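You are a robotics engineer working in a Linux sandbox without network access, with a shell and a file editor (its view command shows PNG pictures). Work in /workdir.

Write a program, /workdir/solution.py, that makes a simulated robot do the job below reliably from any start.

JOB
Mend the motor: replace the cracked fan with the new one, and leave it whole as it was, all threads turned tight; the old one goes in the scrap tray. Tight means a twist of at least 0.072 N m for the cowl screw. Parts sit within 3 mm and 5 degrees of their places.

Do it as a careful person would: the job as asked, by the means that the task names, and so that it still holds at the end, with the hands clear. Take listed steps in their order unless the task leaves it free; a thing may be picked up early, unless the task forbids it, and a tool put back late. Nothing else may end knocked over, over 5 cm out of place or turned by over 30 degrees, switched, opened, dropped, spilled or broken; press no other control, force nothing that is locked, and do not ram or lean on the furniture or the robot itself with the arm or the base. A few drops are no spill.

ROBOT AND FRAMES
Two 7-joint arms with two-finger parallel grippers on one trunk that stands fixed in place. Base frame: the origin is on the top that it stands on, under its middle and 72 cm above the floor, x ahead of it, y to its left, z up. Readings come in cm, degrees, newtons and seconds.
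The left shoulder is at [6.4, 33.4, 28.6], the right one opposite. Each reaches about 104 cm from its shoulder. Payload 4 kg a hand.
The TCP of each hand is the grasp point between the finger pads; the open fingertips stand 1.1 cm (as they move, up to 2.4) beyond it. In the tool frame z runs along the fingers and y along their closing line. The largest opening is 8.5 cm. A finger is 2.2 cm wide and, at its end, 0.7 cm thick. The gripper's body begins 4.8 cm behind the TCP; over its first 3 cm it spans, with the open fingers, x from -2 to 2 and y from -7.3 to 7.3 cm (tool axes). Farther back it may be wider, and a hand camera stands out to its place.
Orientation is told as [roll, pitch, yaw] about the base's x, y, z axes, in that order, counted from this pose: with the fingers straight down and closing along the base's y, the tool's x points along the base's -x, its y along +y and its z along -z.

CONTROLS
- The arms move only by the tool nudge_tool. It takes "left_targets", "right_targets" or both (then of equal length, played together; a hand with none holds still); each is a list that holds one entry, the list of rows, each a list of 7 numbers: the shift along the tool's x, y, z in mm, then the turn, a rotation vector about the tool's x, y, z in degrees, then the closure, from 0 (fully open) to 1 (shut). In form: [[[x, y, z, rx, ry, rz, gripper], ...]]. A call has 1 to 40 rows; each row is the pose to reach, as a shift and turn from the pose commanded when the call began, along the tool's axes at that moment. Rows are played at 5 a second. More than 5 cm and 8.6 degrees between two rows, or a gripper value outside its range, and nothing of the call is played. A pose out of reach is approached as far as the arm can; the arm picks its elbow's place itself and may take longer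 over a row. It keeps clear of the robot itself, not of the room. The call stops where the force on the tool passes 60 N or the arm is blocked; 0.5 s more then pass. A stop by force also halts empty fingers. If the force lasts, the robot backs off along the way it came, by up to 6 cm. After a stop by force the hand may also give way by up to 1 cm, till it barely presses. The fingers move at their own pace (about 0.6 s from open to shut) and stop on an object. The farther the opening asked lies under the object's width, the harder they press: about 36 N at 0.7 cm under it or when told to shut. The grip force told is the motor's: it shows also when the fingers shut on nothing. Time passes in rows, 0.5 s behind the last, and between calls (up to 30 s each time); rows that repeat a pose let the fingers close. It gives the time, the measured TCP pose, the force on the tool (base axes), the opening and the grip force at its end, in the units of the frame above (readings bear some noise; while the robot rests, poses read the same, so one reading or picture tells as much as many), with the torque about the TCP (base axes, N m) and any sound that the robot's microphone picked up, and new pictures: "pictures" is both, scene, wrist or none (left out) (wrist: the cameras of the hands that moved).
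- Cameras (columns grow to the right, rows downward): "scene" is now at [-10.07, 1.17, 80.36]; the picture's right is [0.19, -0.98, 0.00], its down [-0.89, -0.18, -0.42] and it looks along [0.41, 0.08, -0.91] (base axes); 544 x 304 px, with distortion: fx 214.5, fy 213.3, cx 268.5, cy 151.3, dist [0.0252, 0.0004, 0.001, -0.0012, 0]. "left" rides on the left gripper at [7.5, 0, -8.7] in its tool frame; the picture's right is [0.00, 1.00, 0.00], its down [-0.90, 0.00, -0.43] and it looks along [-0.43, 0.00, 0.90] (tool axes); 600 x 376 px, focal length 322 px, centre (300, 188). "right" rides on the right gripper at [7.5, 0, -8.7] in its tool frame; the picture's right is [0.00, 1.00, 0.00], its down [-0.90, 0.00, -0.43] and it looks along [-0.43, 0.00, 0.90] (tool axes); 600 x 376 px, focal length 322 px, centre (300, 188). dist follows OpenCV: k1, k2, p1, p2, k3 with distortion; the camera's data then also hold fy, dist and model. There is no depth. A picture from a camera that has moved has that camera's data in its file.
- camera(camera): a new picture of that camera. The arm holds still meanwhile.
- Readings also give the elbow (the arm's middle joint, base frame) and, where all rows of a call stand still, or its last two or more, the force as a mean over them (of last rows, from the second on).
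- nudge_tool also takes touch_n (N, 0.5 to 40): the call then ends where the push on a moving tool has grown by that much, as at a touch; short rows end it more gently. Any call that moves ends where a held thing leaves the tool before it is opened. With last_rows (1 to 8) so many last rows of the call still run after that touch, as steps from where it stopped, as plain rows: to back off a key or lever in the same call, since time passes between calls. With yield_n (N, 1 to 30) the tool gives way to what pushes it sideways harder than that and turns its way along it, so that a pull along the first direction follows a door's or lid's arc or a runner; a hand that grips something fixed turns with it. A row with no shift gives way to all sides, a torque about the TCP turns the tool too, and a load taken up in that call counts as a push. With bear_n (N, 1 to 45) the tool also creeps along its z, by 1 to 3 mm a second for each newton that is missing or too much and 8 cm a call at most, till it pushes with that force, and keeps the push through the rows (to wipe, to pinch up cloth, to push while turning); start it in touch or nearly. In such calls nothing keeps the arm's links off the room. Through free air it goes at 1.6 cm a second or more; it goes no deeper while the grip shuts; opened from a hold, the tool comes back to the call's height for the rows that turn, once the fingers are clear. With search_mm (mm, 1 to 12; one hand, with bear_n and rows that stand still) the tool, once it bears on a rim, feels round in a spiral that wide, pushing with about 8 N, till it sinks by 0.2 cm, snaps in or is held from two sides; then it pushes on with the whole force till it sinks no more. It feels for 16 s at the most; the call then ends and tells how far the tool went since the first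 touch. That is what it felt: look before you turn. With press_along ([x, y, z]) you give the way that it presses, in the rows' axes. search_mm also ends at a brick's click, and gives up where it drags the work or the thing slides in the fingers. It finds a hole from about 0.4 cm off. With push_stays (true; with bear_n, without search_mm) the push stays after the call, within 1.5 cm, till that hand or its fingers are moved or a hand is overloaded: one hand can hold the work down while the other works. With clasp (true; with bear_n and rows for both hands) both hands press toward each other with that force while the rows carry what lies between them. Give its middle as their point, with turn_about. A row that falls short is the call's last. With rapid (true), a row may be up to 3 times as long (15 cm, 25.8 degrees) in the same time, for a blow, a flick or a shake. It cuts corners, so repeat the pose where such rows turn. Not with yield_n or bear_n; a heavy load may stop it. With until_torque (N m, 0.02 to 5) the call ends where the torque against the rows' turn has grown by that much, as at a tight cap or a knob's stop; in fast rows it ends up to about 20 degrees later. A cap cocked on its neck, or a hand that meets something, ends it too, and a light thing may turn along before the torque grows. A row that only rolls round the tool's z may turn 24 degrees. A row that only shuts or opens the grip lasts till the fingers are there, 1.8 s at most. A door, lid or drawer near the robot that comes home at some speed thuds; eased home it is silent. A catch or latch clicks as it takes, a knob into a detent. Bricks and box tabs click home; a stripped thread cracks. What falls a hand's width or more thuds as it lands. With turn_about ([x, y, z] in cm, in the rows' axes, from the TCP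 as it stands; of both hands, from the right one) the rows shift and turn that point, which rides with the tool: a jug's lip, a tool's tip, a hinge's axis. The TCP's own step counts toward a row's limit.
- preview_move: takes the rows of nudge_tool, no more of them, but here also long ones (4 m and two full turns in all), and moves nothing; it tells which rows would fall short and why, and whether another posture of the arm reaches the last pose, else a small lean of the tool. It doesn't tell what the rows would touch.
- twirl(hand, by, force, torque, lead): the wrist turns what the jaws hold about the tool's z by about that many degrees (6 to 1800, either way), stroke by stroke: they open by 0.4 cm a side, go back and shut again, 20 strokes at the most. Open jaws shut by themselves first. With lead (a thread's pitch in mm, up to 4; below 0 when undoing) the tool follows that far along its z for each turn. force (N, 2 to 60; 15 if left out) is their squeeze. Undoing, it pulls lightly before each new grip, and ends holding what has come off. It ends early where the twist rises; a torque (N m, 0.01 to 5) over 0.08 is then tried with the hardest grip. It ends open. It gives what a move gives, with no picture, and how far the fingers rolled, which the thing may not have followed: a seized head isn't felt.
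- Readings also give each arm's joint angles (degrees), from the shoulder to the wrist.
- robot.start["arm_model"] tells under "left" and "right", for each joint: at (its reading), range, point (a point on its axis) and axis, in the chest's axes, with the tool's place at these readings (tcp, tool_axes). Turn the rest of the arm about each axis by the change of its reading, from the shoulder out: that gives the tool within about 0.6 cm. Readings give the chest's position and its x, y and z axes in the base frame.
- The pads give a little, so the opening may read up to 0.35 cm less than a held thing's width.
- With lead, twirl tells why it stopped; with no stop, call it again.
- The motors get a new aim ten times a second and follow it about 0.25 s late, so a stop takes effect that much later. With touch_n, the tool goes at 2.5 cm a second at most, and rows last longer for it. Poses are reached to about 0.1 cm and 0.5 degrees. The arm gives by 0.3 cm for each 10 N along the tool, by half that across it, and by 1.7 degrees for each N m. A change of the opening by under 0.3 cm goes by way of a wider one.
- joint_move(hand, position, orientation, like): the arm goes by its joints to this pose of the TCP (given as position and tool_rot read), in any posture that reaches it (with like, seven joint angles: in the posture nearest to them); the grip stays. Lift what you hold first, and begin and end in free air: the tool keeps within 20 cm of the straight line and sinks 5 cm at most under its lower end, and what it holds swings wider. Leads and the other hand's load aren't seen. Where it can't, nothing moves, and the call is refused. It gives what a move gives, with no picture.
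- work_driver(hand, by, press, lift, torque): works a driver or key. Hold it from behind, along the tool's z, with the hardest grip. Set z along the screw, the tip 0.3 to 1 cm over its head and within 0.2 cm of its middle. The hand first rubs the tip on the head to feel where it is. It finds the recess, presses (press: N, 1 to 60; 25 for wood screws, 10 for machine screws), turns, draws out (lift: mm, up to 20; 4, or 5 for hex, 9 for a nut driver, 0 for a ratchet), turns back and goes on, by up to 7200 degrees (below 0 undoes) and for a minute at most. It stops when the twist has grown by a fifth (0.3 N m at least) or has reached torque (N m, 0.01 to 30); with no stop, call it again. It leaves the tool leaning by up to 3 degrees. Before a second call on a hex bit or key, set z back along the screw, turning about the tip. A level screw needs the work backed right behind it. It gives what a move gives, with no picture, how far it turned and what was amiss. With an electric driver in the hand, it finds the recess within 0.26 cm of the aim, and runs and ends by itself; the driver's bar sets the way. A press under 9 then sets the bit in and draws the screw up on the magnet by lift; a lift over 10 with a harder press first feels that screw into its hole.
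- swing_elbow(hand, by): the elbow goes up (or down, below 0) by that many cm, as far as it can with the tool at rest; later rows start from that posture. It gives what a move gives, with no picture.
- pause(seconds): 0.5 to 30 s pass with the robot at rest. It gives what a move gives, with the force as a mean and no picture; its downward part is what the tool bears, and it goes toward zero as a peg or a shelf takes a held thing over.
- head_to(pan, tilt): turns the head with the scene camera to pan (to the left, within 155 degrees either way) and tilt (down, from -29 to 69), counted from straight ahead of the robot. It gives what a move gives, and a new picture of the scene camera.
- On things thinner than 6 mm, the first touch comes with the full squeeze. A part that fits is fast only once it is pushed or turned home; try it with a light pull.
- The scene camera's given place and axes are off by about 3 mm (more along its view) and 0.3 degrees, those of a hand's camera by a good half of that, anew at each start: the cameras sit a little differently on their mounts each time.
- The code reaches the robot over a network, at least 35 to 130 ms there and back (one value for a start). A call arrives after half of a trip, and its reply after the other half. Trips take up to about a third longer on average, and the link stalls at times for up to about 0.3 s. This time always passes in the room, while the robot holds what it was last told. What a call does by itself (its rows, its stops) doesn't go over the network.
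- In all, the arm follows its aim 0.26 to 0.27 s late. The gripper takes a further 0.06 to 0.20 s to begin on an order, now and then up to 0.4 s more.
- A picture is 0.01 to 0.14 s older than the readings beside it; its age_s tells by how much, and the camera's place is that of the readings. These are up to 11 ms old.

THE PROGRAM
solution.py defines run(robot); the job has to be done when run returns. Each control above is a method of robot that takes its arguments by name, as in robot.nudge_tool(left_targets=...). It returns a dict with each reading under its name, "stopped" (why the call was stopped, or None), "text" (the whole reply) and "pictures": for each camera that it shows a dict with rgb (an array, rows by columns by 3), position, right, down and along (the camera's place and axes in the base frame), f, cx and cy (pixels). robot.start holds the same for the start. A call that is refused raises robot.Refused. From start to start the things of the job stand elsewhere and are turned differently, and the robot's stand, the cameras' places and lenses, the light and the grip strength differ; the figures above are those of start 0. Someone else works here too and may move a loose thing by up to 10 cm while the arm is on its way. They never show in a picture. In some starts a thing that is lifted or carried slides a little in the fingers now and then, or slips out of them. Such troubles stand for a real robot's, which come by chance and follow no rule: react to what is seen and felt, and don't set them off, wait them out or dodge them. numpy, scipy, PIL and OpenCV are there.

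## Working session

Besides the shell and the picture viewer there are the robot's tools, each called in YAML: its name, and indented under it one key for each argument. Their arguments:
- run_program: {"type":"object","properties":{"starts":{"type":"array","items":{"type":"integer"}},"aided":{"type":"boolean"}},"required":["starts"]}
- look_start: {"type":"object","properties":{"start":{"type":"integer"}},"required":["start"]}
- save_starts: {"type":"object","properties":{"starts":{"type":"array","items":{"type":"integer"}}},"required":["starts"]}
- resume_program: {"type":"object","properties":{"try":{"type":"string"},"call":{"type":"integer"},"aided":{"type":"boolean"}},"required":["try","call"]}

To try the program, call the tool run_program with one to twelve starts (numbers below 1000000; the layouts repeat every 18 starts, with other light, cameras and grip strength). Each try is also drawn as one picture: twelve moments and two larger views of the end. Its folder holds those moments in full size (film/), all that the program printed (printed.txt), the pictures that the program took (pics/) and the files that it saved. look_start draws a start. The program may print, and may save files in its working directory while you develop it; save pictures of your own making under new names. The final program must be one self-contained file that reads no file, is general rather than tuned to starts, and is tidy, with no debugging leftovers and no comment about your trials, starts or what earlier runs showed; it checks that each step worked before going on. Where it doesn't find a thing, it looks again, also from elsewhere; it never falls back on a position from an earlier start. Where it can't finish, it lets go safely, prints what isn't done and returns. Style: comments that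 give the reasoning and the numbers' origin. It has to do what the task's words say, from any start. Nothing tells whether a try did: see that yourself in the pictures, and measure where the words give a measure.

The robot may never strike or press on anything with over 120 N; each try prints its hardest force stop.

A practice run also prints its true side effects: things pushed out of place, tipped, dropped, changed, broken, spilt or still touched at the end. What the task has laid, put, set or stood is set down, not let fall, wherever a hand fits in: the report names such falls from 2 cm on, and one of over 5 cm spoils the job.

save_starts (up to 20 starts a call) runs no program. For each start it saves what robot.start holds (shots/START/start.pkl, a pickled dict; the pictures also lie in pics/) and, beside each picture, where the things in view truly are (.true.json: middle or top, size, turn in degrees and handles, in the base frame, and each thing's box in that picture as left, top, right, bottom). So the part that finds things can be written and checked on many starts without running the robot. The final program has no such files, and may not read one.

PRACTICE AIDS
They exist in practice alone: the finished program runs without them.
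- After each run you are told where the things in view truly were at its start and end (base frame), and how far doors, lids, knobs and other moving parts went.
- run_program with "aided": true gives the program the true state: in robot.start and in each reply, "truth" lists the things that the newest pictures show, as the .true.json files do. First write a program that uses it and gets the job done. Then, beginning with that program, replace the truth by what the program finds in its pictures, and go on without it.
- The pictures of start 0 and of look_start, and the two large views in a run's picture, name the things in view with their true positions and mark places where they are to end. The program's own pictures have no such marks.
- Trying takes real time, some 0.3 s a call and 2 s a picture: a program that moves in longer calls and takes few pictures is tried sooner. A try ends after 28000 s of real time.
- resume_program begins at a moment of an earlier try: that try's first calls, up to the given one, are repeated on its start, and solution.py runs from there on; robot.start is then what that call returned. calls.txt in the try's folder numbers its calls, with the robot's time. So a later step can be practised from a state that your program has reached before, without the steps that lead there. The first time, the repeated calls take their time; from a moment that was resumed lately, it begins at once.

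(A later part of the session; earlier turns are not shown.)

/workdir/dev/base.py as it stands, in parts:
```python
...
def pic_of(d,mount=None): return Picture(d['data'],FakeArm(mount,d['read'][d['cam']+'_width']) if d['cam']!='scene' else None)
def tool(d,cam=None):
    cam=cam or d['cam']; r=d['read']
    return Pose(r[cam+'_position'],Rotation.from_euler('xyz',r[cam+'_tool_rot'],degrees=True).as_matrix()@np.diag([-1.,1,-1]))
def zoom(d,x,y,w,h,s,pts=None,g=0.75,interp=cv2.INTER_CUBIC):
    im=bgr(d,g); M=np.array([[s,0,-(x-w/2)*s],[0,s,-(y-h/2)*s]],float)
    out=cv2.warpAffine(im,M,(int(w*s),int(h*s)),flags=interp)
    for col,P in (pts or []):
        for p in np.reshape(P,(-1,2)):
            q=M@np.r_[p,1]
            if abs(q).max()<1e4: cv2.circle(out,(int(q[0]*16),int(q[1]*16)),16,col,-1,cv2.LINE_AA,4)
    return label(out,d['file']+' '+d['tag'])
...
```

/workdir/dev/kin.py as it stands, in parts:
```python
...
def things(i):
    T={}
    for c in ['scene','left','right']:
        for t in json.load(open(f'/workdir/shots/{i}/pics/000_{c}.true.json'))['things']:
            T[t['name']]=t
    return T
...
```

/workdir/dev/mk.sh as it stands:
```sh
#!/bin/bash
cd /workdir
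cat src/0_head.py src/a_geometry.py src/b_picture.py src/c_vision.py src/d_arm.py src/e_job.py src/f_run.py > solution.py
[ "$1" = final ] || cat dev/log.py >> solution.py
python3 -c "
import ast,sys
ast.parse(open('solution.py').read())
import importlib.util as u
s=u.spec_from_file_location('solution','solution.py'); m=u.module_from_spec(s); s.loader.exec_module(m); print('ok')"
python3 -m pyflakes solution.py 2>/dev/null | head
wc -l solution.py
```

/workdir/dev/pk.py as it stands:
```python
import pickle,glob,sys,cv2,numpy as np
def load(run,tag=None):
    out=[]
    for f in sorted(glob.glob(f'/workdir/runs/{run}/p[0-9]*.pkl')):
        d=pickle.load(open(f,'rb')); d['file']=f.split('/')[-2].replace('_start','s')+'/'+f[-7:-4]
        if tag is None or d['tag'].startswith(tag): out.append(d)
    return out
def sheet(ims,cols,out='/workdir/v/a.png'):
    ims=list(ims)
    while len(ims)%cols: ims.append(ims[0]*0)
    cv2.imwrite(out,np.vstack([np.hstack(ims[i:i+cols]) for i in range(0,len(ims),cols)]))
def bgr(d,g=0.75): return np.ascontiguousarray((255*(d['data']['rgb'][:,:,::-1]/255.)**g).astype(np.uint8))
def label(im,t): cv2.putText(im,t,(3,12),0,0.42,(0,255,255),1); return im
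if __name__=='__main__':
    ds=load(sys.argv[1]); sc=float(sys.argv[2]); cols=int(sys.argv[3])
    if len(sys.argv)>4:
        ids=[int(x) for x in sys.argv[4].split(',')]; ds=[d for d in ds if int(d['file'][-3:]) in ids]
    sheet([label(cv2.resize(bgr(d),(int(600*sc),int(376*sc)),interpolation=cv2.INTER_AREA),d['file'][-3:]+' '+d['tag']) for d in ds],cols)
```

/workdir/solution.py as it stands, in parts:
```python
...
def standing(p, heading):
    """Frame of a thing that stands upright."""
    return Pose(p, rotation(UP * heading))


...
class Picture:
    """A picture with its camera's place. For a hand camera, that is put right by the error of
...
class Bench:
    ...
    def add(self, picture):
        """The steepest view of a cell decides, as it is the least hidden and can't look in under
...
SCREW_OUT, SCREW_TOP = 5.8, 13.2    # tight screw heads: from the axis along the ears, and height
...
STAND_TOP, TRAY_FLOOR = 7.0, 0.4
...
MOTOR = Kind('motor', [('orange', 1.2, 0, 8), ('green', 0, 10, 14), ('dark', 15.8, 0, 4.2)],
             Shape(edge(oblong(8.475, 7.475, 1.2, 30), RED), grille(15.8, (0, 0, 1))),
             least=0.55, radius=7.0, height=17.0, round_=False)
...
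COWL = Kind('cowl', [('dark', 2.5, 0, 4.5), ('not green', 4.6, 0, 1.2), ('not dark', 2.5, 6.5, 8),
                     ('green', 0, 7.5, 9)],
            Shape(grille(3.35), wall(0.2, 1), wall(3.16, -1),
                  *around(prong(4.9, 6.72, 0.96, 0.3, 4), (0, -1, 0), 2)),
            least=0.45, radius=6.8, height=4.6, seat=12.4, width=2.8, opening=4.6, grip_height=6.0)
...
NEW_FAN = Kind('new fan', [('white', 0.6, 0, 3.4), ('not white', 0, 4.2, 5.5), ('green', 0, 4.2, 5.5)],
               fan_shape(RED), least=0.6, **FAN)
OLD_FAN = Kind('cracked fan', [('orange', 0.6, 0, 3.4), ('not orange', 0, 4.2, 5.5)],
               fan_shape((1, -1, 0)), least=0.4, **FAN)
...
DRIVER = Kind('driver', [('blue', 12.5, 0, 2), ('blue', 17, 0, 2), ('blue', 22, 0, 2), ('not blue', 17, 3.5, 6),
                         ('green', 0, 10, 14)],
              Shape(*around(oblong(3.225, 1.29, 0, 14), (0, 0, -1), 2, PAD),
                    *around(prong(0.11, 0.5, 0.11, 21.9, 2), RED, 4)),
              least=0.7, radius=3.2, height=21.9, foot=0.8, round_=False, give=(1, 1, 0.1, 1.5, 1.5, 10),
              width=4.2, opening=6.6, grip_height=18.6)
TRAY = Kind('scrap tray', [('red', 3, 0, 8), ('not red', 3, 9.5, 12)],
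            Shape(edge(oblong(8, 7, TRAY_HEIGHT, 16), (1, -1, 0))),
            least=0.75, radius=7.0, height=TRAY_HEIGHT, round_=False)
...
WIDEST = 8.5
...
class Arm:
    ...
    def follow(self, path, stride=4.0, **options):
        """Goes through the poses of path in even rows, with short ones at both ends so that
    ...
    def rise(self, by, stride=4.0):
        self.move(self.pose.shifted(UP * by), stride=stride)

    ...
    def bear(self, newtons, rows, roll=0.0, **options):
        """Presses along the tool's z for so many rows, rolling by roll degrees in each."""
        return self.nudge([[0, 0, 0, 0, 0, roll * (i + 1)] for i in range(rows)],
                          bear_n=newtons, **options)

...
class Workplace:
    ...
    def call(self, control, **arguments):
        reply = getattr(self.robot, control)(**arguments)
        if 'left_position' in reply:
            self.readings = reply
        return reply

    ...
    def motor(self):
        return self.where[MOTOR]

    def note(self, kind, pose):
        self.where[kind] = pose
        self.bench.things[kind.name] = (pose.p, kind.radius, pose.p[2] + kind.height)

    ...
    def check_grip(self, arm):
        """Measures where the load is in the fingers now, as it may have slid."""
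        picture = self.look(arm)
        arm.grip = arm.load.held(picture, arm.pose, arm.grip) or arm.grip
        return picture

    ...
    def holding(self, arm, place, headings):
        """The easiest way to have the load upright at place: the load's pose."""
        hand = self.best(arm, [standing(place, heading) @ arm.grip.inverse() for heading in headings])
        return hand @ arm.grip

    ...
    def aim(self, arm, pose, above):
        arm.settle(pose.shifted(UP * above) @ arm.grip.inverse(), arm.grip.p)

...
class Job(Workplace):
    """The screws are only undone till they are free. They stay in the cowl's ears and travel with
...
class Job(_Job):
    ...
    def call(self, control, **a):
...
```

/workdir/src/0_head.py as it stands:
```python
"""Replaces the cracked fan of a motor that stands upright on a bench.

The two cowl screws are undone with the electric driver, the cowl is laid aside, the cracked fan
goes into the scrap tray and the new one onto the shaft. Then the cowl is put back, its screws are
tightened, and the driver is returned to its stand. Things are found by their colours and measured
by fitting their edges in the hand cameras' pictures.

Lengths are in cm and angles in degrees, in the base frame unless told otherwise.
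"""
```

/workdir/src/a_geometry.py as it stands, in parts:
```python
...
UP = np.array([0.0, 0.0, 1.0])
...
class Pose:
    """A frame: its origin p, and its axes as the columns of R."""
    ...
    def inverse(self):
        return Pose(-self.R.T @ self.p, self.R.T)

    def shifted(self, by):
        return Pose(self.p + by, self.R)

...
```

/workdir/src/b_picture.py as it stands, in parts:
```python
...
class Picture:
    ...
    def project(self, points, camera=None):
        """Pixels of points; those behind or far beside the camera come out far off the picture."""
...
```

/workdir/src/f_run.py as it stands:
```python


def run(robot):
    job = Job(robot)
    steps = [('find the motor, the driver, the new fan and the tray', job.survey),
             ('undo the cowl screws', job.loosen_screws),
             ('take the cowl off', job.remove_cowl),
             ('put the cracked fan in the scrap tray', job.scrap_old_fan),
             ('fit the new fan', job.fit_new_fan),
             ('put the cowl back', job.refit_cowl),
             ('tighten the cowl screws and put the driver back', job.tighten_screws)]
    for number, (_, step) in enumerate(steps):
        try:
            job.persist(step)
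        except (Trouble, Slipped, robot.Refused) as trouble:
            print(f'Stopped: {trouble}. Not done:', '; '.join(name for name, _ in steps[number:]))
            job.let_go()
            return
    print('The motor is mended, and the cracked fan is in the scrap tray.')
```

```bash
cd /workdir; python3 dev/odd.py 024 | cut -c1-900; sed -n '/== tighten/,/Traceback/p' runs/024_start16/log.txt | cut -c1-170 | sed 's/the torque grew by the amount asked; the commanded pose is/TQ/'; grep -B6 -A6 slipped runs/024_start29/log.txt | cut -c1-170
```

```text
start15 | 3s str | 10l swing_elbow ['left hand out of reach, approached as far as the arm can: row 1'] | 33l swing_elbow ['left hand out of reach, approached as far as the arm can: row 1'] | 35l swing_elbow ['left hand out of reach, approached as far as the arm can: row 1'] | 38l str
start16 | 3s str | 10l swing_elbow ['left hand out of reach, approached as far as the arm can: row 1'] | 32l stop: stopped in row 5 (left hand): it sank and bears again, or is held from two sides; the comm [26.06 44.56 18.48] [0.4 0.7 1. ] | 32l bear 6.0 x5 tip [-0.05 -0.09 12.48] | 33l swing_elbow ['left hand out of reach, approached as far as the arm can: row 1'] | 35l swing_elbow ['left hand out of reach, approached as far as the arm can: row 1'] | 38l str | 39l bear 6.0 x5 tip [-5.98 -0.05 13.21] | 39l nudge_tool ['heard: thud'] | 40l bear 6.0 x5 tip [-5.83 -0.03 13.11] | 41l bear 6.0 x5 tip [-5.83 -0.02 13.1 ] | 43r Stopped: a cowl screw doesn't get tight. Not done: tighten the cowl sc | 43r swing_elbow ['left hand out of reach, approached as far as the arm can: row 1'] | 44l stop: stopped in row 5 (left hand): it sank and bears again, or is held from two sides; the comm [11.67 20.6
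start17 | 3s str | 10l swing_elbow ['left hand out of reach, approached as far as the arm can: row 1'] | 13l swing_elbow ['left hand out of reach, approached as far as the arm can: row 1'] | 14l swing_elbow ['left hand out of reach, approached as far as the arm can: row 1'] | 28l stop: stopped in row 5 (left hand): it sank and bears again, or is held from two sides; the comm [26.17 44.56 16.58] [0.3 1.5 0.5] | 28l bear 6.0 x5 tip [ 0.05 -0.15 13.03] | 33l swing_elbow ['left hand out of reach, approached as far as the arm can: row 1'] | 35l swing_elbow ['left hand out of reach, approached as far as the arm can: row 1'] | 38l str | 39l bear 6.0 x5 tip [-5.86  0.04 13.68] | 42l swing_elbow ['left hand out of reach, approached as far as the arm can: row 1']
start19 | 10l swing_elbow ['left hand out of reach, approached as far as the arm can: row 1'] | 33l swing_elbow ['left hand out of reach, approached as far as the arm can: row 1'] | 35l swing_elbow ['left hand out of reach, approached as far as the arm can: row 1'] | 38l str
start20 | 3s str | 15l bear 3.0 x5 tip [27.02  6.95  1.54] | 28l stop: stopped in row 5 (left hand): it sank and bears again, or is held from two sides; the comm [44.63 19.09 16.63] [-0.3 -0.2  0.2] | 28l bear 6.0 x5 tip [ 0.1  -0.02 13.09] | 38l bear 6.0 x5 tip [ 5.81 -0.   13.7 ] | 39l bear 6.0 x5 tip [-5.82  0.05 13.7 ]
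start21 | 3s str | 10l swing_elbow ['left hand out of reach, approached as far as the arm can: row 1']
start22 | 16l str | 23l find scrap tray near [ 16.3 -22.9]: None (3.8s) | 29l stop: stopped in row 5 (left hand): it sank and bears again, or is held from two sides; the comm [23.4   2.14 16.51] [-0.8 -1.4  0.6] | 29l bear 6.0 x5 tip [-0.01  0.03 13.04] | 34l swing_elbow ['left hand out of reach, approached as far as the arm can: row 1'] | 40l bear 6.0 x5 tip [-5.64 -0.   13.59]
start25 | 3s str | 15l stop: stopped in row 5 (left hand): it sank and bears again, or is held from two sides; the comm [51.6  36.02 19.51] [-0.6  0.3 -0.8] | 15l bear 3.0 x5 tip [27.01  6.94  0.82] | 41l bear 6.0 x5 tip [-5.76  0.1  13.57]
start26 | 3s str
start28 | 10l swing_elbow ['left hand out of reach, approached as far as the arm can: row 1'] | 16l str | 33l swing_elbow ['left hand out of reach, approached as far as the arm can: row 1']
start29 | 7l str | 10l swing_elbow ['left hand out of reach, approached as far as the arm can: row 1'] | 22l nudge_tool ['heard: thud'] | 22l The cracked fan slipped out of the fingers; picking it up again. | 25l held cracked fan [-0.24, 0.0, 0.41] [-1.38, -0.62, 1.1]
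start30 | 3s str | 10l swing_elbow ['left hand out of reach, approached as far as the arm can: row 1']
== tighten_screws
    elbow up [ 39. -24. -13. 128.  -6.  75. -95.]
    !! swing_elbow ['left hand out of reach, approached as far as the arm can: row 1']
 34 304s l approach<take<take_driver<tighten_screws [12.1 20.6 27.8] q [ 39 -24 -13 128  -6  75 -95]
    find driver near [12.  20.6]: [12.01 20.6   0.77] h45.3 l[ 0.73 -0.9 ] (2.0s)
    shut 4.25
 35 317s l check_grip<take<take_driver<tighten_screws [11.5 20.2 29.4] q [ 39 -24 -16 126  -6  78 -97]
    held driver: [-0.03 -0.02 -0.03] h-0.2 l[-0.07  0.03]
    stand [-27.01  -6.94   0.8 ] h0.2 l[0. 0.]
    way (np.False_, np.int64(-1))
    elbow up [102. -14. 131. 113.  12.  58.  68.]
    !! swing_elbow ['left hand out of reach, approached as far as the arm can: row 1']
 36 327s l check_grip<bring<set_way<tighten_screws [34.2 52.1 22.2] q [102 -14 131 113  12  58  68]
    held driver: [-0.07  0.01  0.04] h0.1 l[-0.08  0.15]
    !! nudge_tool ['heard: click']
 37 334s l check_grip<set_way<tighten_screws [33.8 52.3 21. ] q [101 -14 131 115  13  56  69]
    held driver: [0.07 0.02 0.03] h-0.2 l[ 0.1  -0.06]
    way (np.True_, np.int64(1))
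 38 341s l check_grip<bring<onto_screw<tighten<tighten_screws [30.5 48.4 36. ] q [ 90   7 133 101  -5  84  -1]
    held driver: [-0.03  0.02 -0.03] h0.0 l[0.04 0.15]
    bear 6.0 x5 tip [ 5.74  0.03 13.68]
    stop: stopped in row 29 (left hand): TQ  [30.29 48.67 31.72] [ 0.6  0.8 -6. ]
    bear 12.0 x40 tip [ 5.75  0.03 13.09]
    stop: stopped in row 4 (left hand): TQ n [30.34 48.7  31.71] [-0.4 -0.1  0.2]
    bear 12.0 x20 tip [ 5.8   0.02 13.08]
    straightened left [-17.   7.  20.  66.  -2. 108.   3.]
 39 369s l check_grip<bring<onto_screw<tighten<tighten_screws [22.  40.5 35.8] q [-13 -20   7 112   3  87   4]
    held driver: [-0.07 -0.02  0.01] h-0.1 l[0.05 0.2 ]
    bear 6.0 x5 tip [-5.98 -0.05 13.21]
    !! nudge_tool ['heard: thud']
    bear 12.0 x40 tip [-5.75  0.   12.28]
    bear 12.0 x20 tip [-5.76 -0.   12.23]
 40 396s l check_grip<bring<onto_screw<tighten<tighten_screws [21.8 40.3 36.1] q [-13 -20   7 112   3  88   4]
    held driver: [-0.11 -0.01 -0.01] h0.2 l[-0.1   0.27]
    bear 6.0 x5 tip [-5.83 -0.03 13.11]
    bear 12.0 x40 tip [-5.89  0.08 12.25]
    bear 12.0 x20 tip [-5.88  0.07 12.22]
 41 420s l check_grip<bring<onto_screw<tighten<tighten_screws [22.1 40.6 35.7] q [-13 -19   8 112   3  87   5]
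    held driver: [0.04 0.01 0.01] h-0.0 l[-0.03 -0.01]
    bear 6.0 x5 tip [-5.83 -0.02 13.1 ]
    bear 12.0 x40 tip [-5.82  0.03 12.26]
    bear 12.0 x20 tip [-5.84  0.04 12.22]
Traceback (most recent call last):
The cracked fan slipped out of the fingers; picking it up again.
 23 208s l look_down<locate<after_slip [ 17.2 -15.4  22.1] q [81 29  6 84 -3 67  1]
    find cracked fan near [ 17.2 -15.3]: [ 16.77 -17.07   0.  ] h112.0 l[0. 0.]
 24 211s l approach<take<scrap_old_fan [ 16.8 -17.    8.7] q [80 41  4 90 -3 49 11]
    find cracked fan near [ 16.8 -17.1]: [ 16.82 -16.98   0.  ] h112.3 l[0. 0.]
    shut 2.40
 25 219s l check_grip<take<scrap_old_fan [ 16.8 -17.    8.8] q [79 41  3 90 -3 49 10]
```

```bash
cd /workdir/dev; cat > t9.py <<'EOF'
from base import *
run=sys.argv[1]; ids=[int(x) for x in sys.argv[2].split(',')]; ims=[]
for d in load(run):
    if int(d['file'][-3:]) not in ids: continue
    pic=pic_of(d,d['mount']); M=Pose(*d['where']['motor'])
    S=[t for t in d['truth'] if 'cowl screw' in t['name']]
    print(d['file'],d['tag'][:28],[(M.inverse()(t['centre']).round(2).tolist(),t.get('tilt')) for t in S])
    C=(tool(d)@Pose(*d['grip'])) if d['load']=='cowl' else Pose(*d['where']['cowl'])
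    if 'mount<refit' in d['tag'][:12]: C=M.shifted(UP*12.4)
    for s in (1,-1):
        c=pic.project(C([s*5.8,0,0.8])); ims.append(zoom(d,c[0],c[1],80,80,2.5,None,0.6))
sheet(ims,6)
EOF
python3 t9.py 024_start16 18,19,20,30,31,32,33,39,40; sed -n '/== refit/,/== tighten/p' ../runs/024_start16/log.txt | cut -c1-170; python3 -c "
from base import *
d=load('024_start16')[32]; print([t for t in d['truth'] if 'cowl' in t['name']])"
```

```text
024s16/018 approach<take<remove_cowl [([5.82, -0.03, 13.0], 0), ([-5.77, -0.02, 13.0], 0)]
024s16/019 check_grip<take<remove_cowl [([5.68, -0.03, 17.5], 0), ([-5.91, -0.02, 17.5], 0)]
024s16/020 check_grip<bring<set_down<pu [([26.56, 12.6, 5.3], 1), ([26.47, 0.93, 5.4], 1)]
024s16/030 approach<take<mount<refit_co [([26.2, 12.39, 0.7], 0), ([26.12, 0.72, 0.7], 0)]
024s16/031 check_grip<take<mount<refit_ [([25.92, 12.39, 5.1], 0), ([25.84, 0.72, 5.1], 0)]
024s16/032 check_grip<bring<mount<refit [([5.68, 0.39, 16.2], 1), ([-5.91, 0.4, 16.4], 1)]
024s16/033 mount<refit_cowl [([5.75, -0.11, 13.0], 0), ([-5.56, 0.05, 13.0], 59)]
024s16/039 check_grip<bring<onto_screw< [([5.75, -0.11, 12.5], 0), ([-5.56, 0.05, 13.0], 59)]
024s16/040 check_grip<bring<onto_screw< [([5.75, -0.11, 12.5], 0)]
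== refit_cowl
 30 255s l approach<take<mount<refit_cowl [40.1 68.  11.2] q [-34  37  19  95 -14  51  13]
    find cowl near [40.  67.8]: [39.97 67.8   0.  ] h135.0 l[0. 0.]
    shut 2.79
 31 266s l check_grip<take<mount<refit_cowl [39.8 67.6 11.1] q [-34  36  19  96 -14  50  13]
    held cowl: [ 0.1  -0.06 -0.01] h-0.4 l[ 0.28 -0.48]
 32 273s l check_grip<bring<mount<refit_cowl [26.  44.9 22.2] q [-22  -4   9 128   0  57  76]
    held cowl: [-0.02  0.03  0.06] h0.3 l[0.71 0.35]
    stop: stopped in row 21 (left hand): the force on the tool changed by as much as was asked; the  [25.97 44.61 18.67] [1.1 0.2 0.8]
    stop: stopped in row 5 (left hand): it sank and bears again, or is held from two sides; the comm [26.06 44.56 18.48] [0.4 0.7 1. ]
    bear 6.0 x5 tip [-0.05 -0.09 12.48]
    stop: stopped in row 3 (left hand): the force on the tool changed by as much as was asked; the c [26.08 44.56 18.46] [-0.3  0.5 -0.3]
 33 296s l mount<refit_cowl [26.  44.4 24.4] q [-21  -7   9 126   0  61  74]
    on_motor cowl: [-0.03  0.   12.47] h0.7 l[ 0.66 -0.16]
== tighten_screws
[{'name': 'fan cowl', 'centre': [26.1, 44.5, 14.7], 'size': [13.4, 9.2, 4.6], 'yaw': -134.0, 'tilt': 0, 'foot_top_z': [12.4, 17.0]}, {'name': 'cowl screw', 'centre': [30.3, 48.6, 13.0], 'size': [0.9, 0.9, 1.4], 'yaw': -100.0, 'tilt': 0, 'foot_top_z': [12.3, 13.7]}, {'name': 'cowl screw', 'centre': [22.2, 40.7, 13.0], 'size': [0.9, 0.9, 1.4], 'yaw': -94.0, 'tilt': 59, 'foot_top_z': [12.2, 13.9]}]
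```

View /workdir/v/a.png

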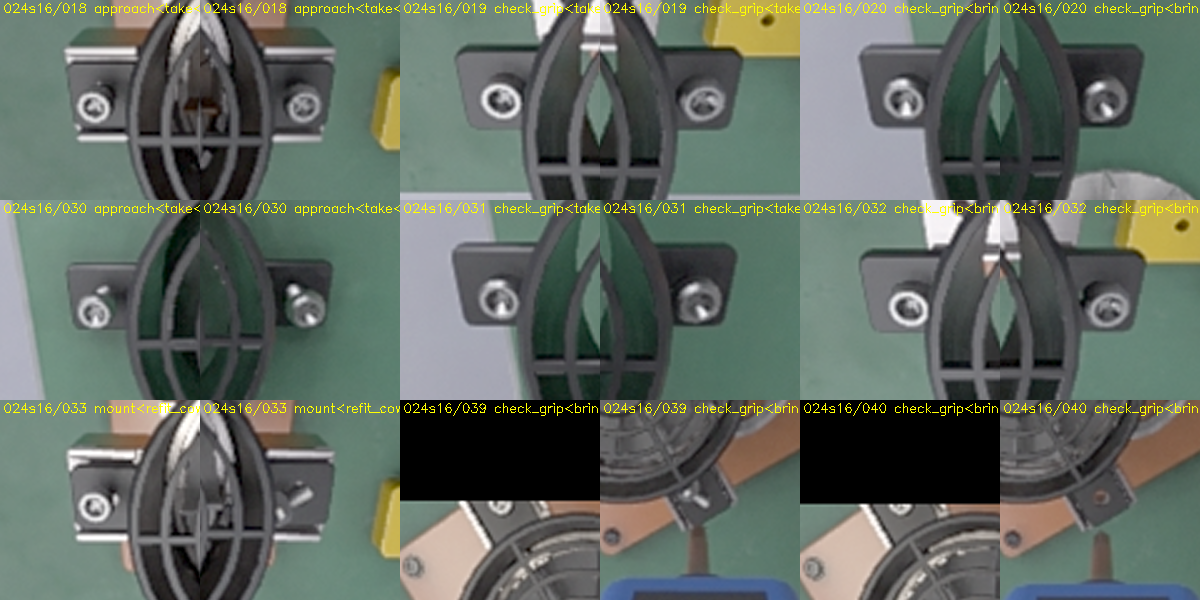

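```bash
cd /workdir; ls runs | tr '\n' ' ' | cut -c1-900; echo; grep -l work_driver runs/*/calls.txt; for r in $(grep -l work_driver runs/*/calls.txt | xargs -n1 dirname); do echo "--- $r"; grep -v "^ *$" $r/printed.txt | tail -14 | cut -c1-260; done | head -120
```

```text
002_start1 003_start0 004_start0 005_start0 006_start0 007_start0 008_start0 009_start0 010_start0 010_start18 010_start36 010_start54 011_start0 011_start108 011_start126 011_start18 011_start36 011_start54 011_start72 011_start90 012_start0 012_start36 013_start0 014_start0 015_start0 016_start0 017_start0 017_start108 017_start126 017_start18 017_start36 017_start54 017_start72 017_start90 019_start11 019_start14 019_start7 020_start1 020_start10 020_start11 020_start12 020_start2 020_start3 020_start4 020_start7 020_start8 021_start0 021_start1 021_start4 022_start10 022_start11 022_start12 022_start13 022_start14 022_start2 022_start3 022_start5 022_start6 022_start7 022_start8 022_start9 023_start3 024_start15 024_start16 024_start17 024_start19 024_start20 024_start21 024_start22 024_start25 024_start26 024_start28 024_start29 024_start30 

runs/006_start0/calls.txt
runs/007_start0/calls.txt
runs/010_start0/calls.txt
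runs/010_start18/calls.txt
runs/011_start0/calls.txt
runs/011_start18/calls.txt
runs/011_start72/calls.txt
runs/017_start108/calls.txt
runs/017_start126/calls.txt
--- runs/006_start0
 t 30.3 p [33.48, 7.92, 32.27] r [0.0, 0.1, 135.3] F [-0.9, -0.3, -3.6] M [0.0, -0.01, -0.02] w 4.24 gf 34.5 q [60.3, 8.8, 21.5, 94.5, -3.3, 77.2, 6.3] stop None
tip err [ 0.02 -0.12  0.01]
 t 31.1 p [33.4, 7.8, 32.31] r [0.0, 0.1, 134.8] F [-0.6, -0.5, -4.1] M [-0.01, -0.02, -0.01] w 4.24 gf 34.6 q [60.4, 8.8, 21.3, 94.4, -3.2, 77.3, 6.5] stop None
tip err [ 0. -0.  0.]
 t 31.9 p [33.38, 7.92, 32.3] r [0.0, 0.1, 134.9] F [-0.4, -0.3, -2.4] M [0.0, -0.01, 0.02] w 4.24 gf 35.3 q [60.3, 8.6, 21.3, 94.5, -3.2, 77.3, 6.6] stop None
tip err [-0.01  0.14  0.  ]
 t 32.7 p [33.39, 7.9, 32.3] r [-0.3, -0.3, 135.3] F [0.9, -0.5, -2.9] M [0.0, -0.02, 0.0] w 4.24 gf 35.2 q [60.5, 9.0, 21.3, 94.1, -3.0, 77.8, 5.9] stop None
tip err [ 0. -0.  0.]
 t 33.6 p [33.38, 7.92, 32.3] r [0.0, 0.1, 134.9] F [-0.1, 0.2, -2.3] M [-0.01, -0.01, -0.02] w 4.24 gf 35.2 q [60.3, 8.7, 21.3, 94.5, -3.2, 77.3, 6.6] stop None
tip err [ 0.01 -0.01 -0.01]
 t 34.4 p [33.39, 7.91, 32.29] r [0.0, 0.1, 134.8] F [-0.2, -0.6, -3.0] M [0.0, -0.01, 0.01] w 4.24 gf 35.0 q [60.3, 8.7, 21.3, 94.5, -3.2, 77.3, 6.6] stop None
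 t 129.9 p [33.24, 8.17, 32.32] r [0.2, 0.9, 134.8] F [-0.1, 0.7, -2.5] M [0.02, -0.01, 0.0] w 4.24 gf 34.3 q [57.6, 7.6, 18.1, 95.6, -2.7, 76.3, 6.2] stop it comes no further out
['turned: 0.0', 'stopped: it comes no further out']
 t 131.1 p [33.42, 7.92, 37.27] r [0.1, 0.1, 134.9] F [0.4, -0.2, -3.3] M [0.01, -0.01, 0.0] w 4.24 gf 34.4 q [57.2, 7.7, 17.8, 86.3, -2.5, 86.3, 5.7] stop None
--- runs/007_start0
aim 1 [ 0.02 -0.02  0.  ]
 t 226.6 p [33.27, 8.1, 32.46] r [0.4, 0.2, -158.5] F [0.9, -0.9, -3.4] M [-0.05, 0.01, -0.02] w 4.19 gf 33.2 q [57.7, 8.0, 18.1, 94.9, -2.6, 77.1, -60.7] stop the bit has found no recess
['turned: 0.0', 'stopped: the bit has found no recess']
 t 229.5 p [33.4, 7.89, 37.66] r [-0.1, 0.0, 135.1] F [0.2, -1.1, -3.6] M [0.03, 0.02, -0.01] w 4.19 gf 33.1 q [51.4, 7.7, 10.7, 85.4, -1.4, 87.0, 4.2] stop None
--- runs/010_start0
aim 5 [-0.01 -0.02 -0.08]
 t 31.8 tip [-5.82 -0.01 13.72] r [0.3, -0.1, 135.1] F [-0.2, 0.4, -2.5] M [-0.02, 0.0, 0.0] w 4.19 []
touch t 34.3 tip [-5.81  0.08 13.37] r [0.2, -0.1, 135.1] F [0.1, 0.7, -3.6] M [0.04, -0.04, 0.0] w 4.19 ["stopped in row 10 (left hand): the force on the tool changed by as much as was asked; the commanded pose now lies on the row's line, as far along as the 
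bear t 40.9 tip [-5.83  0.04 13.83] r [0.2, -0.4, 135.0] F [-0.6, 1.5, 7.2] M [0.22, 0.05, 0.03] w 4.19 []
    cowl screw [33.4, 7.9, 13.0] 130.0 0
    cowl screw [41.6, 16.1, 12.5] 45.0 0
wd t 135.2 tip [-5.8   0.13 14.01] r [0.1, -0.5, -159.0] F [0.5, -0.2, -3.7] M [-0.02, -0.02, -0.01] w 4.19 ['turned: 0.0', 'stopped: the bit has found no recess']
    cowl screw [33.4, 8.0, 13.1] -136.0 0
    cowl screw [41.6, 16.1, 12.5] 45.0 0
up t 139.9 tip [-5.8   0.17 15.98] r [0.1, -0.5, -159.0] F [0.1, -0.3, -3.3] M [-0.01, 0.0, -0.02] w 4.19 []
    cowl screw [33.4, 8.0, 13.0] -133.0 0
    cowl screw [41.6, 16.1, 12.5] 45.0 0
    cowl screw [33.4, 8.0, 13.0] -133.0 0
Mon Dec 21 18:42:18 2026
--- runs/010_start18
aim 1 [-0.01 -0.02 -0.02]
aim 5 [-0.05  0.01 -0.06]
aim 5 [-0.09  0.04  0.  ]
wd t 53.6 tip [-5.73  0.31 13.86] r [-0.6, -0.6, 134.9] F [0.4, 0.1, -3.6] M [-0.03, 0.0, 0.0] w 4.29 ['turned: 0.0', 'stopped: it comes no further out']
    cowl screw [33.3, 8.0, 13.0] 154.0 0
    cowl screw [41.6, 16.1, 12.5] 45.0 0
wd t 147.6 tip [-5.94  0.2  13.9 ] r [-0.9, -0.3, -159.2] F [0.2, -0.8, -3.7] M [-0.02, 0.03, -0.01] w 4.23 ['turned: 0.0', 'stopped: the bit has found no recess']
    cowl screw [33.4, 8.0, 13.0] 128.0 0
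    cowl screw [41.6, 16.1, 12.5] 45.0 0
up t 152.3 tip [-6.09  0.33 15.98] r [-0.9, -0.3, -159.2] F [0.5, 0.3, -3.5] M [-0.01, 0.02, -0.04] w 4.23 []
    cowl screw [33.4, 8.0, 13.0] 128.0 0
    cowl screw [41.6, 16.1, 12.5] 45.0 0
    cowl screw [33.4, 8.0, 13.0] 128.0 0
Mon Dec 21 18:42:31 2026
--- runs/011_start0
aim 5 [-0.05  0.04 -0.01]
aim 2 [-0.01  0.    0.03]
 t 31.1 tip [-5.81  0.01 13.83] r [0.0, 0.0, 135.0] F [0.7, -0.2, -3.4] M [-0.01, 0.03, -0.03] w 4.24 []
touch t 33.4 tip [-5.84  0.09 13.48] r [0.0, -0.1, 135.0] F [-0.8, -0.6, -2.8] M [0.02, 0.0, -0.01] w 4.24 ["stopped in row 8 (left hand): the force on the tool changed by as much as was asked; the commanded pose now lies on the row's line, as far along as the
bear t 40.0 tip [-5.84  0.06 13.8 ] r [0.0, -0.2, 134.9] F [-0.9, 1.8, 8.4] M [0.3, 0.32, -0.03] w 4.24 []
    cowl screw [33.4, 7.9, 13.0] 96.0 0
    cowl screw [41.6, 16.1, 12.5] 45.0 0
aim 5 [-0.05 -0.06  0.02]
wd t 140.7 tip [-5.91  0.12 14.08] r [0.2, -0.2, -159.2] F [0.0, 0.4, -2.7] M [0.01, -0.04, 0.0] w 4.22 ['turned: 0.0', 'stopped: the bit has found no recess']
    cowl screw [33.3, 7.9, 13.0] -81.0 0
    cowl screw [41.6, 16.1, 12.5] 45.0 0
up t 145.4 tip [-5.94  0.14 16.12] r [0.3, -0.1, -159.2] F [0.4, 0.0, -2.7] M [0.0, -0.01, -0.01] w 4.22 []
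    cowl screw [33.3, 7.9, 13.0] -81.0 0
    cowl screw [41.6, 16.1, 12.5] 45.0 0
--- runs/011_start18
aim 4 [-0.03  0.04  0.  ]
aim 5 [ 0.02  0.01 -0.09]
 t 26.8 tip [-5.78 -0.01 13.71] r [-0.3, 0.0, 135.2] F [-0.1, 0.4, -4.1] M [0.01, -0.03, 0.0] w 4.22 []
touch t 28.3 tip [-5.67 -0.01 13.61] r [-0.3, 0.0, 135.2] F [-0.5, 0.1, -3.0] M [-0.02, 0.0, -0.01] w 4.22 ["stopped in row 4 (left hand): the force on the tool changed by as much as was asked; the commanded pose now lies on the row's line, as far along as the
bear t 34.9 tip [-5.6   0.04 14.09] r [-0.2, -0.2, 135.2] F [-0.9, 1.7, 8.6] M [0.3, 0.19, -0.01] w 4.22 []
    cowl screw [33.4, 7.9, 13.0] -139.0 0
    cowl screw [41.6, 16.1, 12.5] 45.0 0
aim 5 [-0.1  -0.05 -0.06]
wd t 135.8 tip [-5.75  0.13 13.95] r [-0.5, -0.2, 68.9] F [-0.5, 0.4, -3.2] M [0.0, -0.01, 0.01] w 4.22 ['turned: 0.0', 'stopped: the bit has found no recess']
    cowl screw [33.3, 8.0, 13.0] 124.0 0
    cowl screw [41.6, 16.1, 12.5] 45.0 0
up t 140.5 tip [-5.76  0.12 15.95] r [-0.4, -0.2, 68.9] F [1.2, 0.5, -4.3] M [-0.01, 0.0, 0.02] w 4.22 []
    cowl screw [33.3, 8.0, 13.0] 123.0 0
    cowl screw [41.6, 16.1, 12.5] 45.0 0
--- runs/011_start72
aim 1 [ 0.01 -0.01  0.04]
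aim 5 [ 0.03  0.03 -0.02]
aim 5 [-0.    0.08 -0.02]
wd t 114.7 tip [-5.77  0.09 13.97] r [0.4, 0.3, 134.8] F [0.0, 0.7, -3.0] M [-0.03, 0.01, -0.01] w 4.19 ['turned: 0.0', 'stopped: it comes no further out']
    cowl screw [33.4, 8.0, 13.0] 73.0 0
    cowl screw [41.6, 16.1, 12.5] 45.0 0
aim 5 [-0.03 -0.04 -0.04]
wd t 215.0 tip [-5.84  0.15 14.21] r [0.7, -0.2, -159.3] F [0.0, 0.1, -2.6] M [0.02, 0.02, -0.02] w 4.19 ['turned: 0.0', 'stopped: the bit has found no recess']
    cowl screw [33.4, 8.0, 13.0] 146.0 0
    cowl screw [41.6, 16.1, 12.5] 45.0 0
up t 219.7 tip [-5.79  0.17 16.23] r [0.7, -0.2, -159.3] F [0.1, 0.6, -3.2] M [0.0, -0.01, 0.0] w 4.19 []
    cowl screw [33.4, 8.0, 13.0] 146.0 0
    cowl screw [41.6, 16.1, 12.5] 45.0 0
--- runs/017_start108
aim 1 [ 0.07 -0.02 -0.03]
aim 2 [ 0.05  0.02 -0.01]
aim 2 [0.01 0.02 0.02]
undo t 44.1 tip [ 5.81  0.08 13.78] r [0.0, -0.3, 135.0] F [-2.1, 0.6, 8.2] M [0.13, 0.33, 0.0] w 4.27 []
aim 1 [-0.04  0.08 -0.18]
flip t 53.5 tip [ 9.03  0.04 20.19] r [-0.1, -0.2, 135.2] F [0.1, 0.5, -3.3] M [0.0, -0.01, 0.03] w 4.27 ['heard: click']
aim 5 [ 0.06 -0.02 -0.05]
   screws [(12.5, 45.0), (13.0, 151.0)]
work t 85.4 tip [ 5.81  0.01 13.37] r [0.1, 0.0, 135.6] F [-0.8, -0.1, -3.4] M [-0.03, -0.02, 0.04] w 4.31 ['stops so far: 1, the hardest at 60 N', 'stopped: the force on the tool passed its limit at 60 N (the readings are from after the stop); the commanded p
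   screws [(12.5, 45.0), (12.5, 70.0)]
--- runs/017_start126
aim 1 [-0.02 -0.08  0.1 ]
aim 2 [ 0.03  0.03 -0.06]
aim 2 [ 0.03  0.01 -0.04]
undo t 43.5 tip [ 5.77 -0.01 13.79] r [0.2, 0.0, 135.0] F [-2.3, 0.6, 10.4] M [0.16, 0.32, -0.03] w 4.25 []
aim 1 [0.07 0.13 0.03]
flip t 53.1 tip [ 9.26  0.17 20.52] r [0.0, 0.1, 135.0] F [-0.3, 0.2, -4.3] M [-0.01, 0.03, -0.02] w 4.25 ['heard: click']
aim 3 [-0.02  0.02  0.02]
   screws [(12.5, 45.0), (13.0, -103.0)]
work t 85.7 tip [ 5.76 -0.13 13.45] r [0.1, 0.3, 136.1] F [1.0, 0.9, -2.7] M [0.01, 0.01, 0.01] w 4.26 ['stops so far: 1, the hardest at 60 N', 'stopped: the force on the tool passed its limit at 60 N (the readings are from after the stop); the commanded pose 
   screws [(12.5, 45.0), (12.5, 154.0)]
```

```bash
cd /workdir; for r in 019_start7 020_start7; do echo "--- $r"; grep -v "^ *$" runs/$r/printed.txt | grep -A26 "near cowl" | head -40 | cut -c1-220; done; for r in 021_start1 022_start2 024_start29; do echo $r; grep -B3 -A1 thud runs/$r/log.txt | cut -c1-100; done; ls runs/024_start29; sed -n 100,122p runs/024_start29/calls.txt | tr '\n' ';'
```

```text
--- 019_start7
--- 020_start7
 22 129s l near cowl q [ 17  16 -21 104   7  62   4]
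 23 136s l gripped cowl q [ 18  19 -20 109   9  53   2]
 24 139s l held cowl q [ 17  15 -21 104   6  62   4]
set cowl [67.1  43.03  0.04]
 25 152s l left cowl q [-10  52   0  62   0  66  -6]
 26 157s r tray q [74 36 -8 61  5 83 -6]
 27 160s r near cracked fan q [52 37 -5 71  3 72  7]
 28 170s r gripped cracked fan q [53 40 -3 76  2 65  7]
 29 173s r held cracked fan q [53 37 -4 71  2 72  7]
 30 176s r tray held q [73 39 -8 72  6 70 -6]
set cracked fan [17.85 21.35  0.44]
 31 184s r left cracked fan q [73 46 -8 80  7 55 -8]
 32 196s l find new fan q [ 44  26 -28  99  13  59 -16]
 33 199s l near new fan q [ 48  35 -23 107  20  41 -21]
 34 205s l gripped new fan q [ 50  41 -20 109  23  34 -24]
 35 208s l held new fan q [ 48  35 -23 107  20  41 -21]
 36 214s l held new fan q [ 19  18 -19 108   7  54   4]
seat new fan [0.02 0.03 0.01]
bear new fan [0.03 0.03 0.01]
 37 220s l seated new fan q [ 19  21 -18 111   9  49   3]
 38 224s l left new fan q [ 18  14 -20 102   5  65   6]
 39 230s l find cowl q [-9 47  2 50 -2 82 -4]
 40 232s l near cowl q [-8 52  2 62 -2 66 -5]
 41 242s l gripped cowl q [-8 55  2 64 -2 60 -4]
 kind is DRIVER else 3.0, 2.0)
    ~~~~~~~~^^^^^^^^^^^^^^^^^^^^^^^^^^^^^^^^^^^^^
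  File "solution.py", line 313, in rise
    self.move(self.pose.shifted(UP * by), stride=stride)
    ~~~~~~~~~^^^^^^^^^^^^^^^^^^^^^^^^^^^^^^^^^^^^^^^^^^^
  File "solution.py", line 307, in move
    stopped = self.follow(path, stride)
  File "solution.py", line 300, in follow
    stopped = self.nudge(self.rows_to([poses[i] for i in part]), **options)['stopped']
              ~~~~~~~~~~^^^^^^^^^^^^^^^^^^^^^^^^^^^^^^^^^^^^^^^^^^^^^^^^^^^
  File "solution.py", line 275, in nudge
    raise Slipped()
<run_path>.Slipped
time_s: 244.8
left_position: [67.12, 42.96, 11.13]
left_tool_rot: [-0.2, 0.0, -165.2]
021_start1
    shut 2.40
 23 178s l check_grip<take<scrap_old_fan [26.2 44.7 21.8] q [ -3  -5  25 129   2  55   0]
    held cracked fan: [0.1  0.08 0.13] h-0.3 l[ 0.49 -0.61]
    !! nudge_tool ['heard: thud']
The cracked fan slipped out of the fingers; picking it up again.
022_start2
 22 229s l check_grip<take<scrap_old_fan [44.4 19.  21.8] q [ 11  19 -12 101   4  60   3]
    held cracked fan: [ 0.   -0.03  0.08] h-0.0 l[-0.39  0.25]
    stop: stopped in row 15 (left hand): the held thing left the tool; the commanded pose is now the
    !! nudge_tool ['heard: thud']
The cracked fan slipped out of the fingers; picking it up again.
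024_start29
    shut 2.36
 22 200s l check_grip<take<scrap_old_fan [16.2  9.1 21.6] q [ 75   0   8 125   0  55  -3]
    held cracked fan: [-0.02 -0.05  0.03] h-0.3 l[-0.92  0.8 ]
    !! nudge_tool ['heard: thud']
The cracked fan slipped out of the fingers; picking it up again.
calls.txt
film
film.png
log.txt
map_fit_new_fan.png
map_loosen_screws.png
map_refit_cowl.png
map_remove_cowl.png
map_scrap_old_fan.png
map_survey.png
map_tighten_screws.png
p001.pkl
p002.pkl
p003.pkl
p004.pkl
p005.pkl
p006.pkl
p007.pkl
p008.pkl
p009.pkl
p010.pkl
p011.pkl
p012.pkl
p013.pkl
p014.pkl
p015.pkl
p016.pkl
p017.pkl
p018.pkl
p019.pkl
p020.pkl
p021.pkl
p022.pkl
p023.pkl
p024.pkl
p025.pkl
p026.pkl
p027.pkl
p028.pkl
p029.pkl
p030.pkl
p031.pkl
p032.pkl
p033.pkl
p034.pkl
p035.pkl
p036.pkl
p037.pkl
p038.pkl
p039.pkl
p040.pkl
p041.pkl
p042.pkl
p043.pkl
p044.pkl
p045.pkl
p046.pkl
p047.pkl
p048.pkl
p049.pkl
p050.pkl
pics
printed.txt
solution.py
100 219.2 s nudge_tool;101 219.3 s camera;102 223.9 s nudge_tool;103 224.0 s camera;104 228.3 s nudge_tool;105 228.4 s camera;106 230.8 s nudge_tool;107 231.7 s nudge_tool;108 232.5 s nudge_tool;109 235.5 s nudge_tool;110 237.7 s nudge_tool;111 238.9 s nudge_tool;112 240.0 s nudge_tool;113 240.1 s camera;114 243.4 s nudge_tool;115 243.5 s camera;116 245.0 s nudge_tool;117 248.0 s nudge_tool;118 249.5 s nudge_tool;119 251.1 s nudge_tool;120 252.7 s nudge_tool;121 253.9 s nudge_tool;122 254.1 s camera;
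```

```bash
cd /workdir; cat > dev/res.py <<'EOF'


def restore(robot, folder, n):
    job = Job(robot); job.n = 100
    kinds = {k.name: k for k in (MOTOR, COWL, NEW_FAN, OLD_FAN, DRIVER, TRAY)}
    arms = {a.name: a for a in job.arms}
    class A:
        def __init__(s, d): s.d = d; s.mount = d['mount']
        def read(s, k): return s.d['read'][s.d['cam'] + '_' + k]
    for i in range(1, n + 1):
        d = pickle.load(open('%s/p%03d.pkl' % (folder, i), 'rb'))
        if not d['load']: job.bench.add(Picture(d['data'], None if d['cam'] == 'scene' else A(d)))
        if d['cam'] != 'scene' and np.any(d['mount']): arms[d['cam']].mount = d['mount']; arms[d['cam']].calibrated = True
    for name, (p, R) in d['where'].items():
        if name in kinds: job.note(kinds[name], Pose(p, R))
    for side in (1, -1): job.bench.things[f'box {side}'] = (job.motor([0, 7 * side, 0]), 5.0, 13.0)
    arm = arms[d['cam']]
    job.stand = standing(job.where[DRIVER].p * [1, 1, 0] + UP * 0.8, job.where[DRIVER].heading)
    job.bench.things['stand'] = (job.stand.p, 6.2, STAND_TOP)
    for a in job.arms: a.closure = 1 - a.read('width') / WIDEST if a.read('width') < 8.4 else 0.0
    if d['load']:
        arm.load, arm.grip, arm.closure = kinds[d['load']], Pose(*d['grip']), 1.0
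        job.bench.things.pop(d['load'], None)
        job.check_grip(arm)
    return job, arm
def truth(job, arm, *names):
    r = job.call('camera', camera=arm.name)
    for t in r.get('truth', []):
        if any(n in t['name'] for n in names): print('      T', t['name'], job.motor.inverse()(t['centre']), 'yaw', t['yaw'], 'tilt', t.get('tilt'))
def _run(robot):
    job, arm = restore(robot, FOLDER, NUMBER)
    snippet(job, arm)
EOF
cat > dev/mkres.sh <<'EOF'
#!/bin/bash
# mkres.sh RUN PICTURE snippet.py
cd /workdir; dev/mk.sh >/dev/null; cat dev/res.py >> solution.py
echo "FOLDER, NUMBER = '/workdir/runs/$1', $2" >> solution.py; cat $3 >> solution.py
python3 -c "import ast; ast.parse(open('solution.py').read())"
grep -E "camera|head_to" runs/$1/calls.txt | sed -n "$2p"
EOF
chmod +x dev/mkres.sh
cat > dev/s1.py <<'EOF'
def snippet(job, arm):
    def tip(): return job.motor.inverse()(arm.pose(arm.grip.p))
    def seat(top):
        pose = job.holding(arm, job.motor([SCREW_OUT, 0, top]), job.motor.heading + np.arange(0, 360, 30))
        job.aim(arm, pose, 0.6); arm.bear(6.0, 5)
    seat(SCREW_TOP); arm.bear(12, 33)
    print('A: straight up from running'); arm.rise(1.6, 0.2); truth(job, arm, 'cowl screw'); 
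    seat(SCREW_TOP + 0.5); arm.bear(12, 12); arm.bear(5, 5)
    print('B: slow'); arm.follow([arm.pose.shifted(UP * 0.6)], 0.03); truth(job, arm, 'cowl screw'); arm.rise(1.0, 0.2); truth(job, arm, 'cowl screw')
    pose = job.holding(arm, job.motor([SCREW_OUT, 0, 13.7]), job.motor.heading + np.arange(0, 360, 30)); job.aim(arm, pose, 0.7)
    print('C: work_driver press 6')
    r = job.call('work_driver', hand=arm.name, by=-360, press=6, lift=18); print([l for l in r['text'].split('\n') if 'turned' in l or 'stop' in l], r['time_s'], tip()); truth(job, arm, 'cowl screw')
    arm.rise(2.0, 0.3); truth(job, arm, 'cowl screw')
EOF
grep -n "onto_screw<undo" runs/024_start26/log.txt | cut -c1-80; dev/mkres.sh 024_start26 13 dev/s1.py
```

```text
27: 13  89s l check_grip<bring<onto_screw<undo<loosen_screws [48.7 23.2 35.4] q 
32: 14 110s l check_grip<bring<onto_screw<undo<loosen_screws [40.4 15.1 35.5] q 
33 89.0 s camera
```

resume_program:
  try: "024_start26"
  call: 33
  aided: true

```text
start 26: the program ran to its end; ended at 223 s after 22 calls; force stops 0; side effects: ret driver power is still touched; picture: runs/025_start26/film.png
truly, at the start (base frame, cm): new fan middle [34.0, -2.7, 1.1], turned -106.0 degrees; fan cowl middle [44.5, 19.1, 14.7], turned 45.0 degrees; cowl screw middle [40.4, 15.0, 12.5], turned 45.0 degrees; cowl screw middle [48.6, 23.2, 12.5], turned 45.0 degrees; cracked fan middle [44.5, 19.1, 14.0], turned 45.0 degrees; scrap tray top [21.0, 23.5, 0.4], turned -60.0 degrees; electric cross screwdriver middle [58.6, 43.2, 15.9], turned 45.0 degrees; way bar (green end pushed in: it drives in; red: o middle [58.3, 43.5, 10.8], slid to -0.5 (shut -0.5, open 0.5); scrap tray middle [21.0, 23.5, 2.0], turned 30.0 degrees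; leaflet middle [22.0, 57.2, 13.3], turned 46.0 degrees; electric cross screwdriver shaft middle [58.7, 43.2, 5.5], turned to -0.0 degrees (shut 0.0, open 360.0)
truly, at the end (base frame, cm): new fan middle [34.0, -2.7, 1.1], turned -106.0 degrees; fan cowl middle [44.5, 19.1, 14.7], turned 45.0 degrees; cowl screw middle [48.6, 23.2, 13.0], turned 38.0 degrees; cracked fan middle [44.5, 19.1, 14.0], turned 45.0 degrees; scrap tray top [21.0, 23.5, 0.4], turned -60.0 degrees; electric cross screwdriver middle [48.6, 23.3, 34.7], turned 51.0 degrees; way bar (green end pushed in: it drives in; red: o middle [48.2, 23.5, 29.6], slid to -0.5 (shut -0.5, open 0.5); electric cross screwdriver shaft middle [48.6, 23.2, 24.3], turned to 7146.1 degrees (shut 0.0, open 360.0)
truly, parts that move: way bar (green end pushed in: it drives in; red: o slides from -5 (shut) to 5 (open) mm: -5 at the start, -5 to -5 on the way, -5 at the end; electric cross screwdriver shaft turns from 0 (shut) to 360 (open) degrees: -0 at the start, -0 to 7146.1 on the way, 7146.1 at the end
      T cowl screw [ 5.76  0.05 13.  ] yaw 38.0 tilt 0
```

```bash
cd /workdir; cat runs/025_start26/log.txt | cut -c1-200; cd dev; cat > t10.py <<'EOF'
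from base import *
ims=[]
for d in load(sys.argv[1]):
    if d['load']=='driver':
        pic=pic_of(d,d['mount']); c=pic.project((tool(d)@Pose(*d['grip'])).p); ims.append(zoom(d,c[0],c[1],70,70,4,None,0.6))
sheet(ims,4)
EOF
python3 t10.py 025_start26
```

```text
101  89s l check_grip<restore [48.7 23.2 35.4] q [  5  18 -12  76   4  86  -2]
    held driver: [-0.01  0.08 -0.06] h-0.0 l[ 0.3  -0.12]
    bear 6.0 x5 tip [ 5.75  0.08 13.15]
    bear 12 x33 tip [ 5.78  0.1  13.6 ]
A: straight up from running
102 104s l truth<snippet [48.6 23.3 33.5] q [  4  18 -12  80   4  82  -1]
      T cowl screw [-5.84  0.03 12.5 ] yaw 45.0 tilt 0
      T cowl screw [ 5.83 -0.02 13.  ] yaw 127.0 tilt 0
    bear 6.0 x5 tip [ 5.77  0.1  13.61]
    bear 12 x12 tip [ 5.8   0.13 13.61]
    bear 5 x5 tip [ 5.79  0.09 13.61]
B: slow
103 116s l truth<snippet [48.4 23.2 32.8] q [  4  18 -12  82   4  81  -1]
      T cowl screw [-5.84  0.03 12.5 ] yaw 45.0 tilt 0
      T cowl screw [ 5.83 -0.02 13.  ] yaw 157.0 tilt 0
104 118s l truth<snippet [48.5 23.2 33.7] q [  4  18 -12  80   4  82  -1]
      T cowl screw [-5.84  0.03 12.5 ] yaw 45.0 tilt 0
      T cowl screw [ 5.83 -0.02 13.  ] yaw 157.0 tilt 0
C: work_driver press 6
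    stop: nothing hangs on the bit [48.58 23.39 36.27] [ 0.7  0.9 -2.8]
['turned: 0.0', 'stopped: nothing hangs on the bit'] 220.0 [ 5.75  0.14 17.53]
105 220s l truth<snippet [48.6 23.4 36.3] q [ 13  17   1  76  -1  87 -62]
      T cowl screw [-5.84  0.03 12.5 ] yaw 45.0 tilt 0
      T cowl screw [ 5.76  0.05 13.  ] yaw 38.0 tilt 0
106 222s l truth<snippet [48.5 23.2 38.3] q [ 13  17   1  72  -1  91 -63]
      T cowl screw [-5.84  0.03 12.5 ] yaw 45.0 tilt 0
      T cowl screw [ 5.76  0.05 13.  ] yaw 38.0 tilt 0
```

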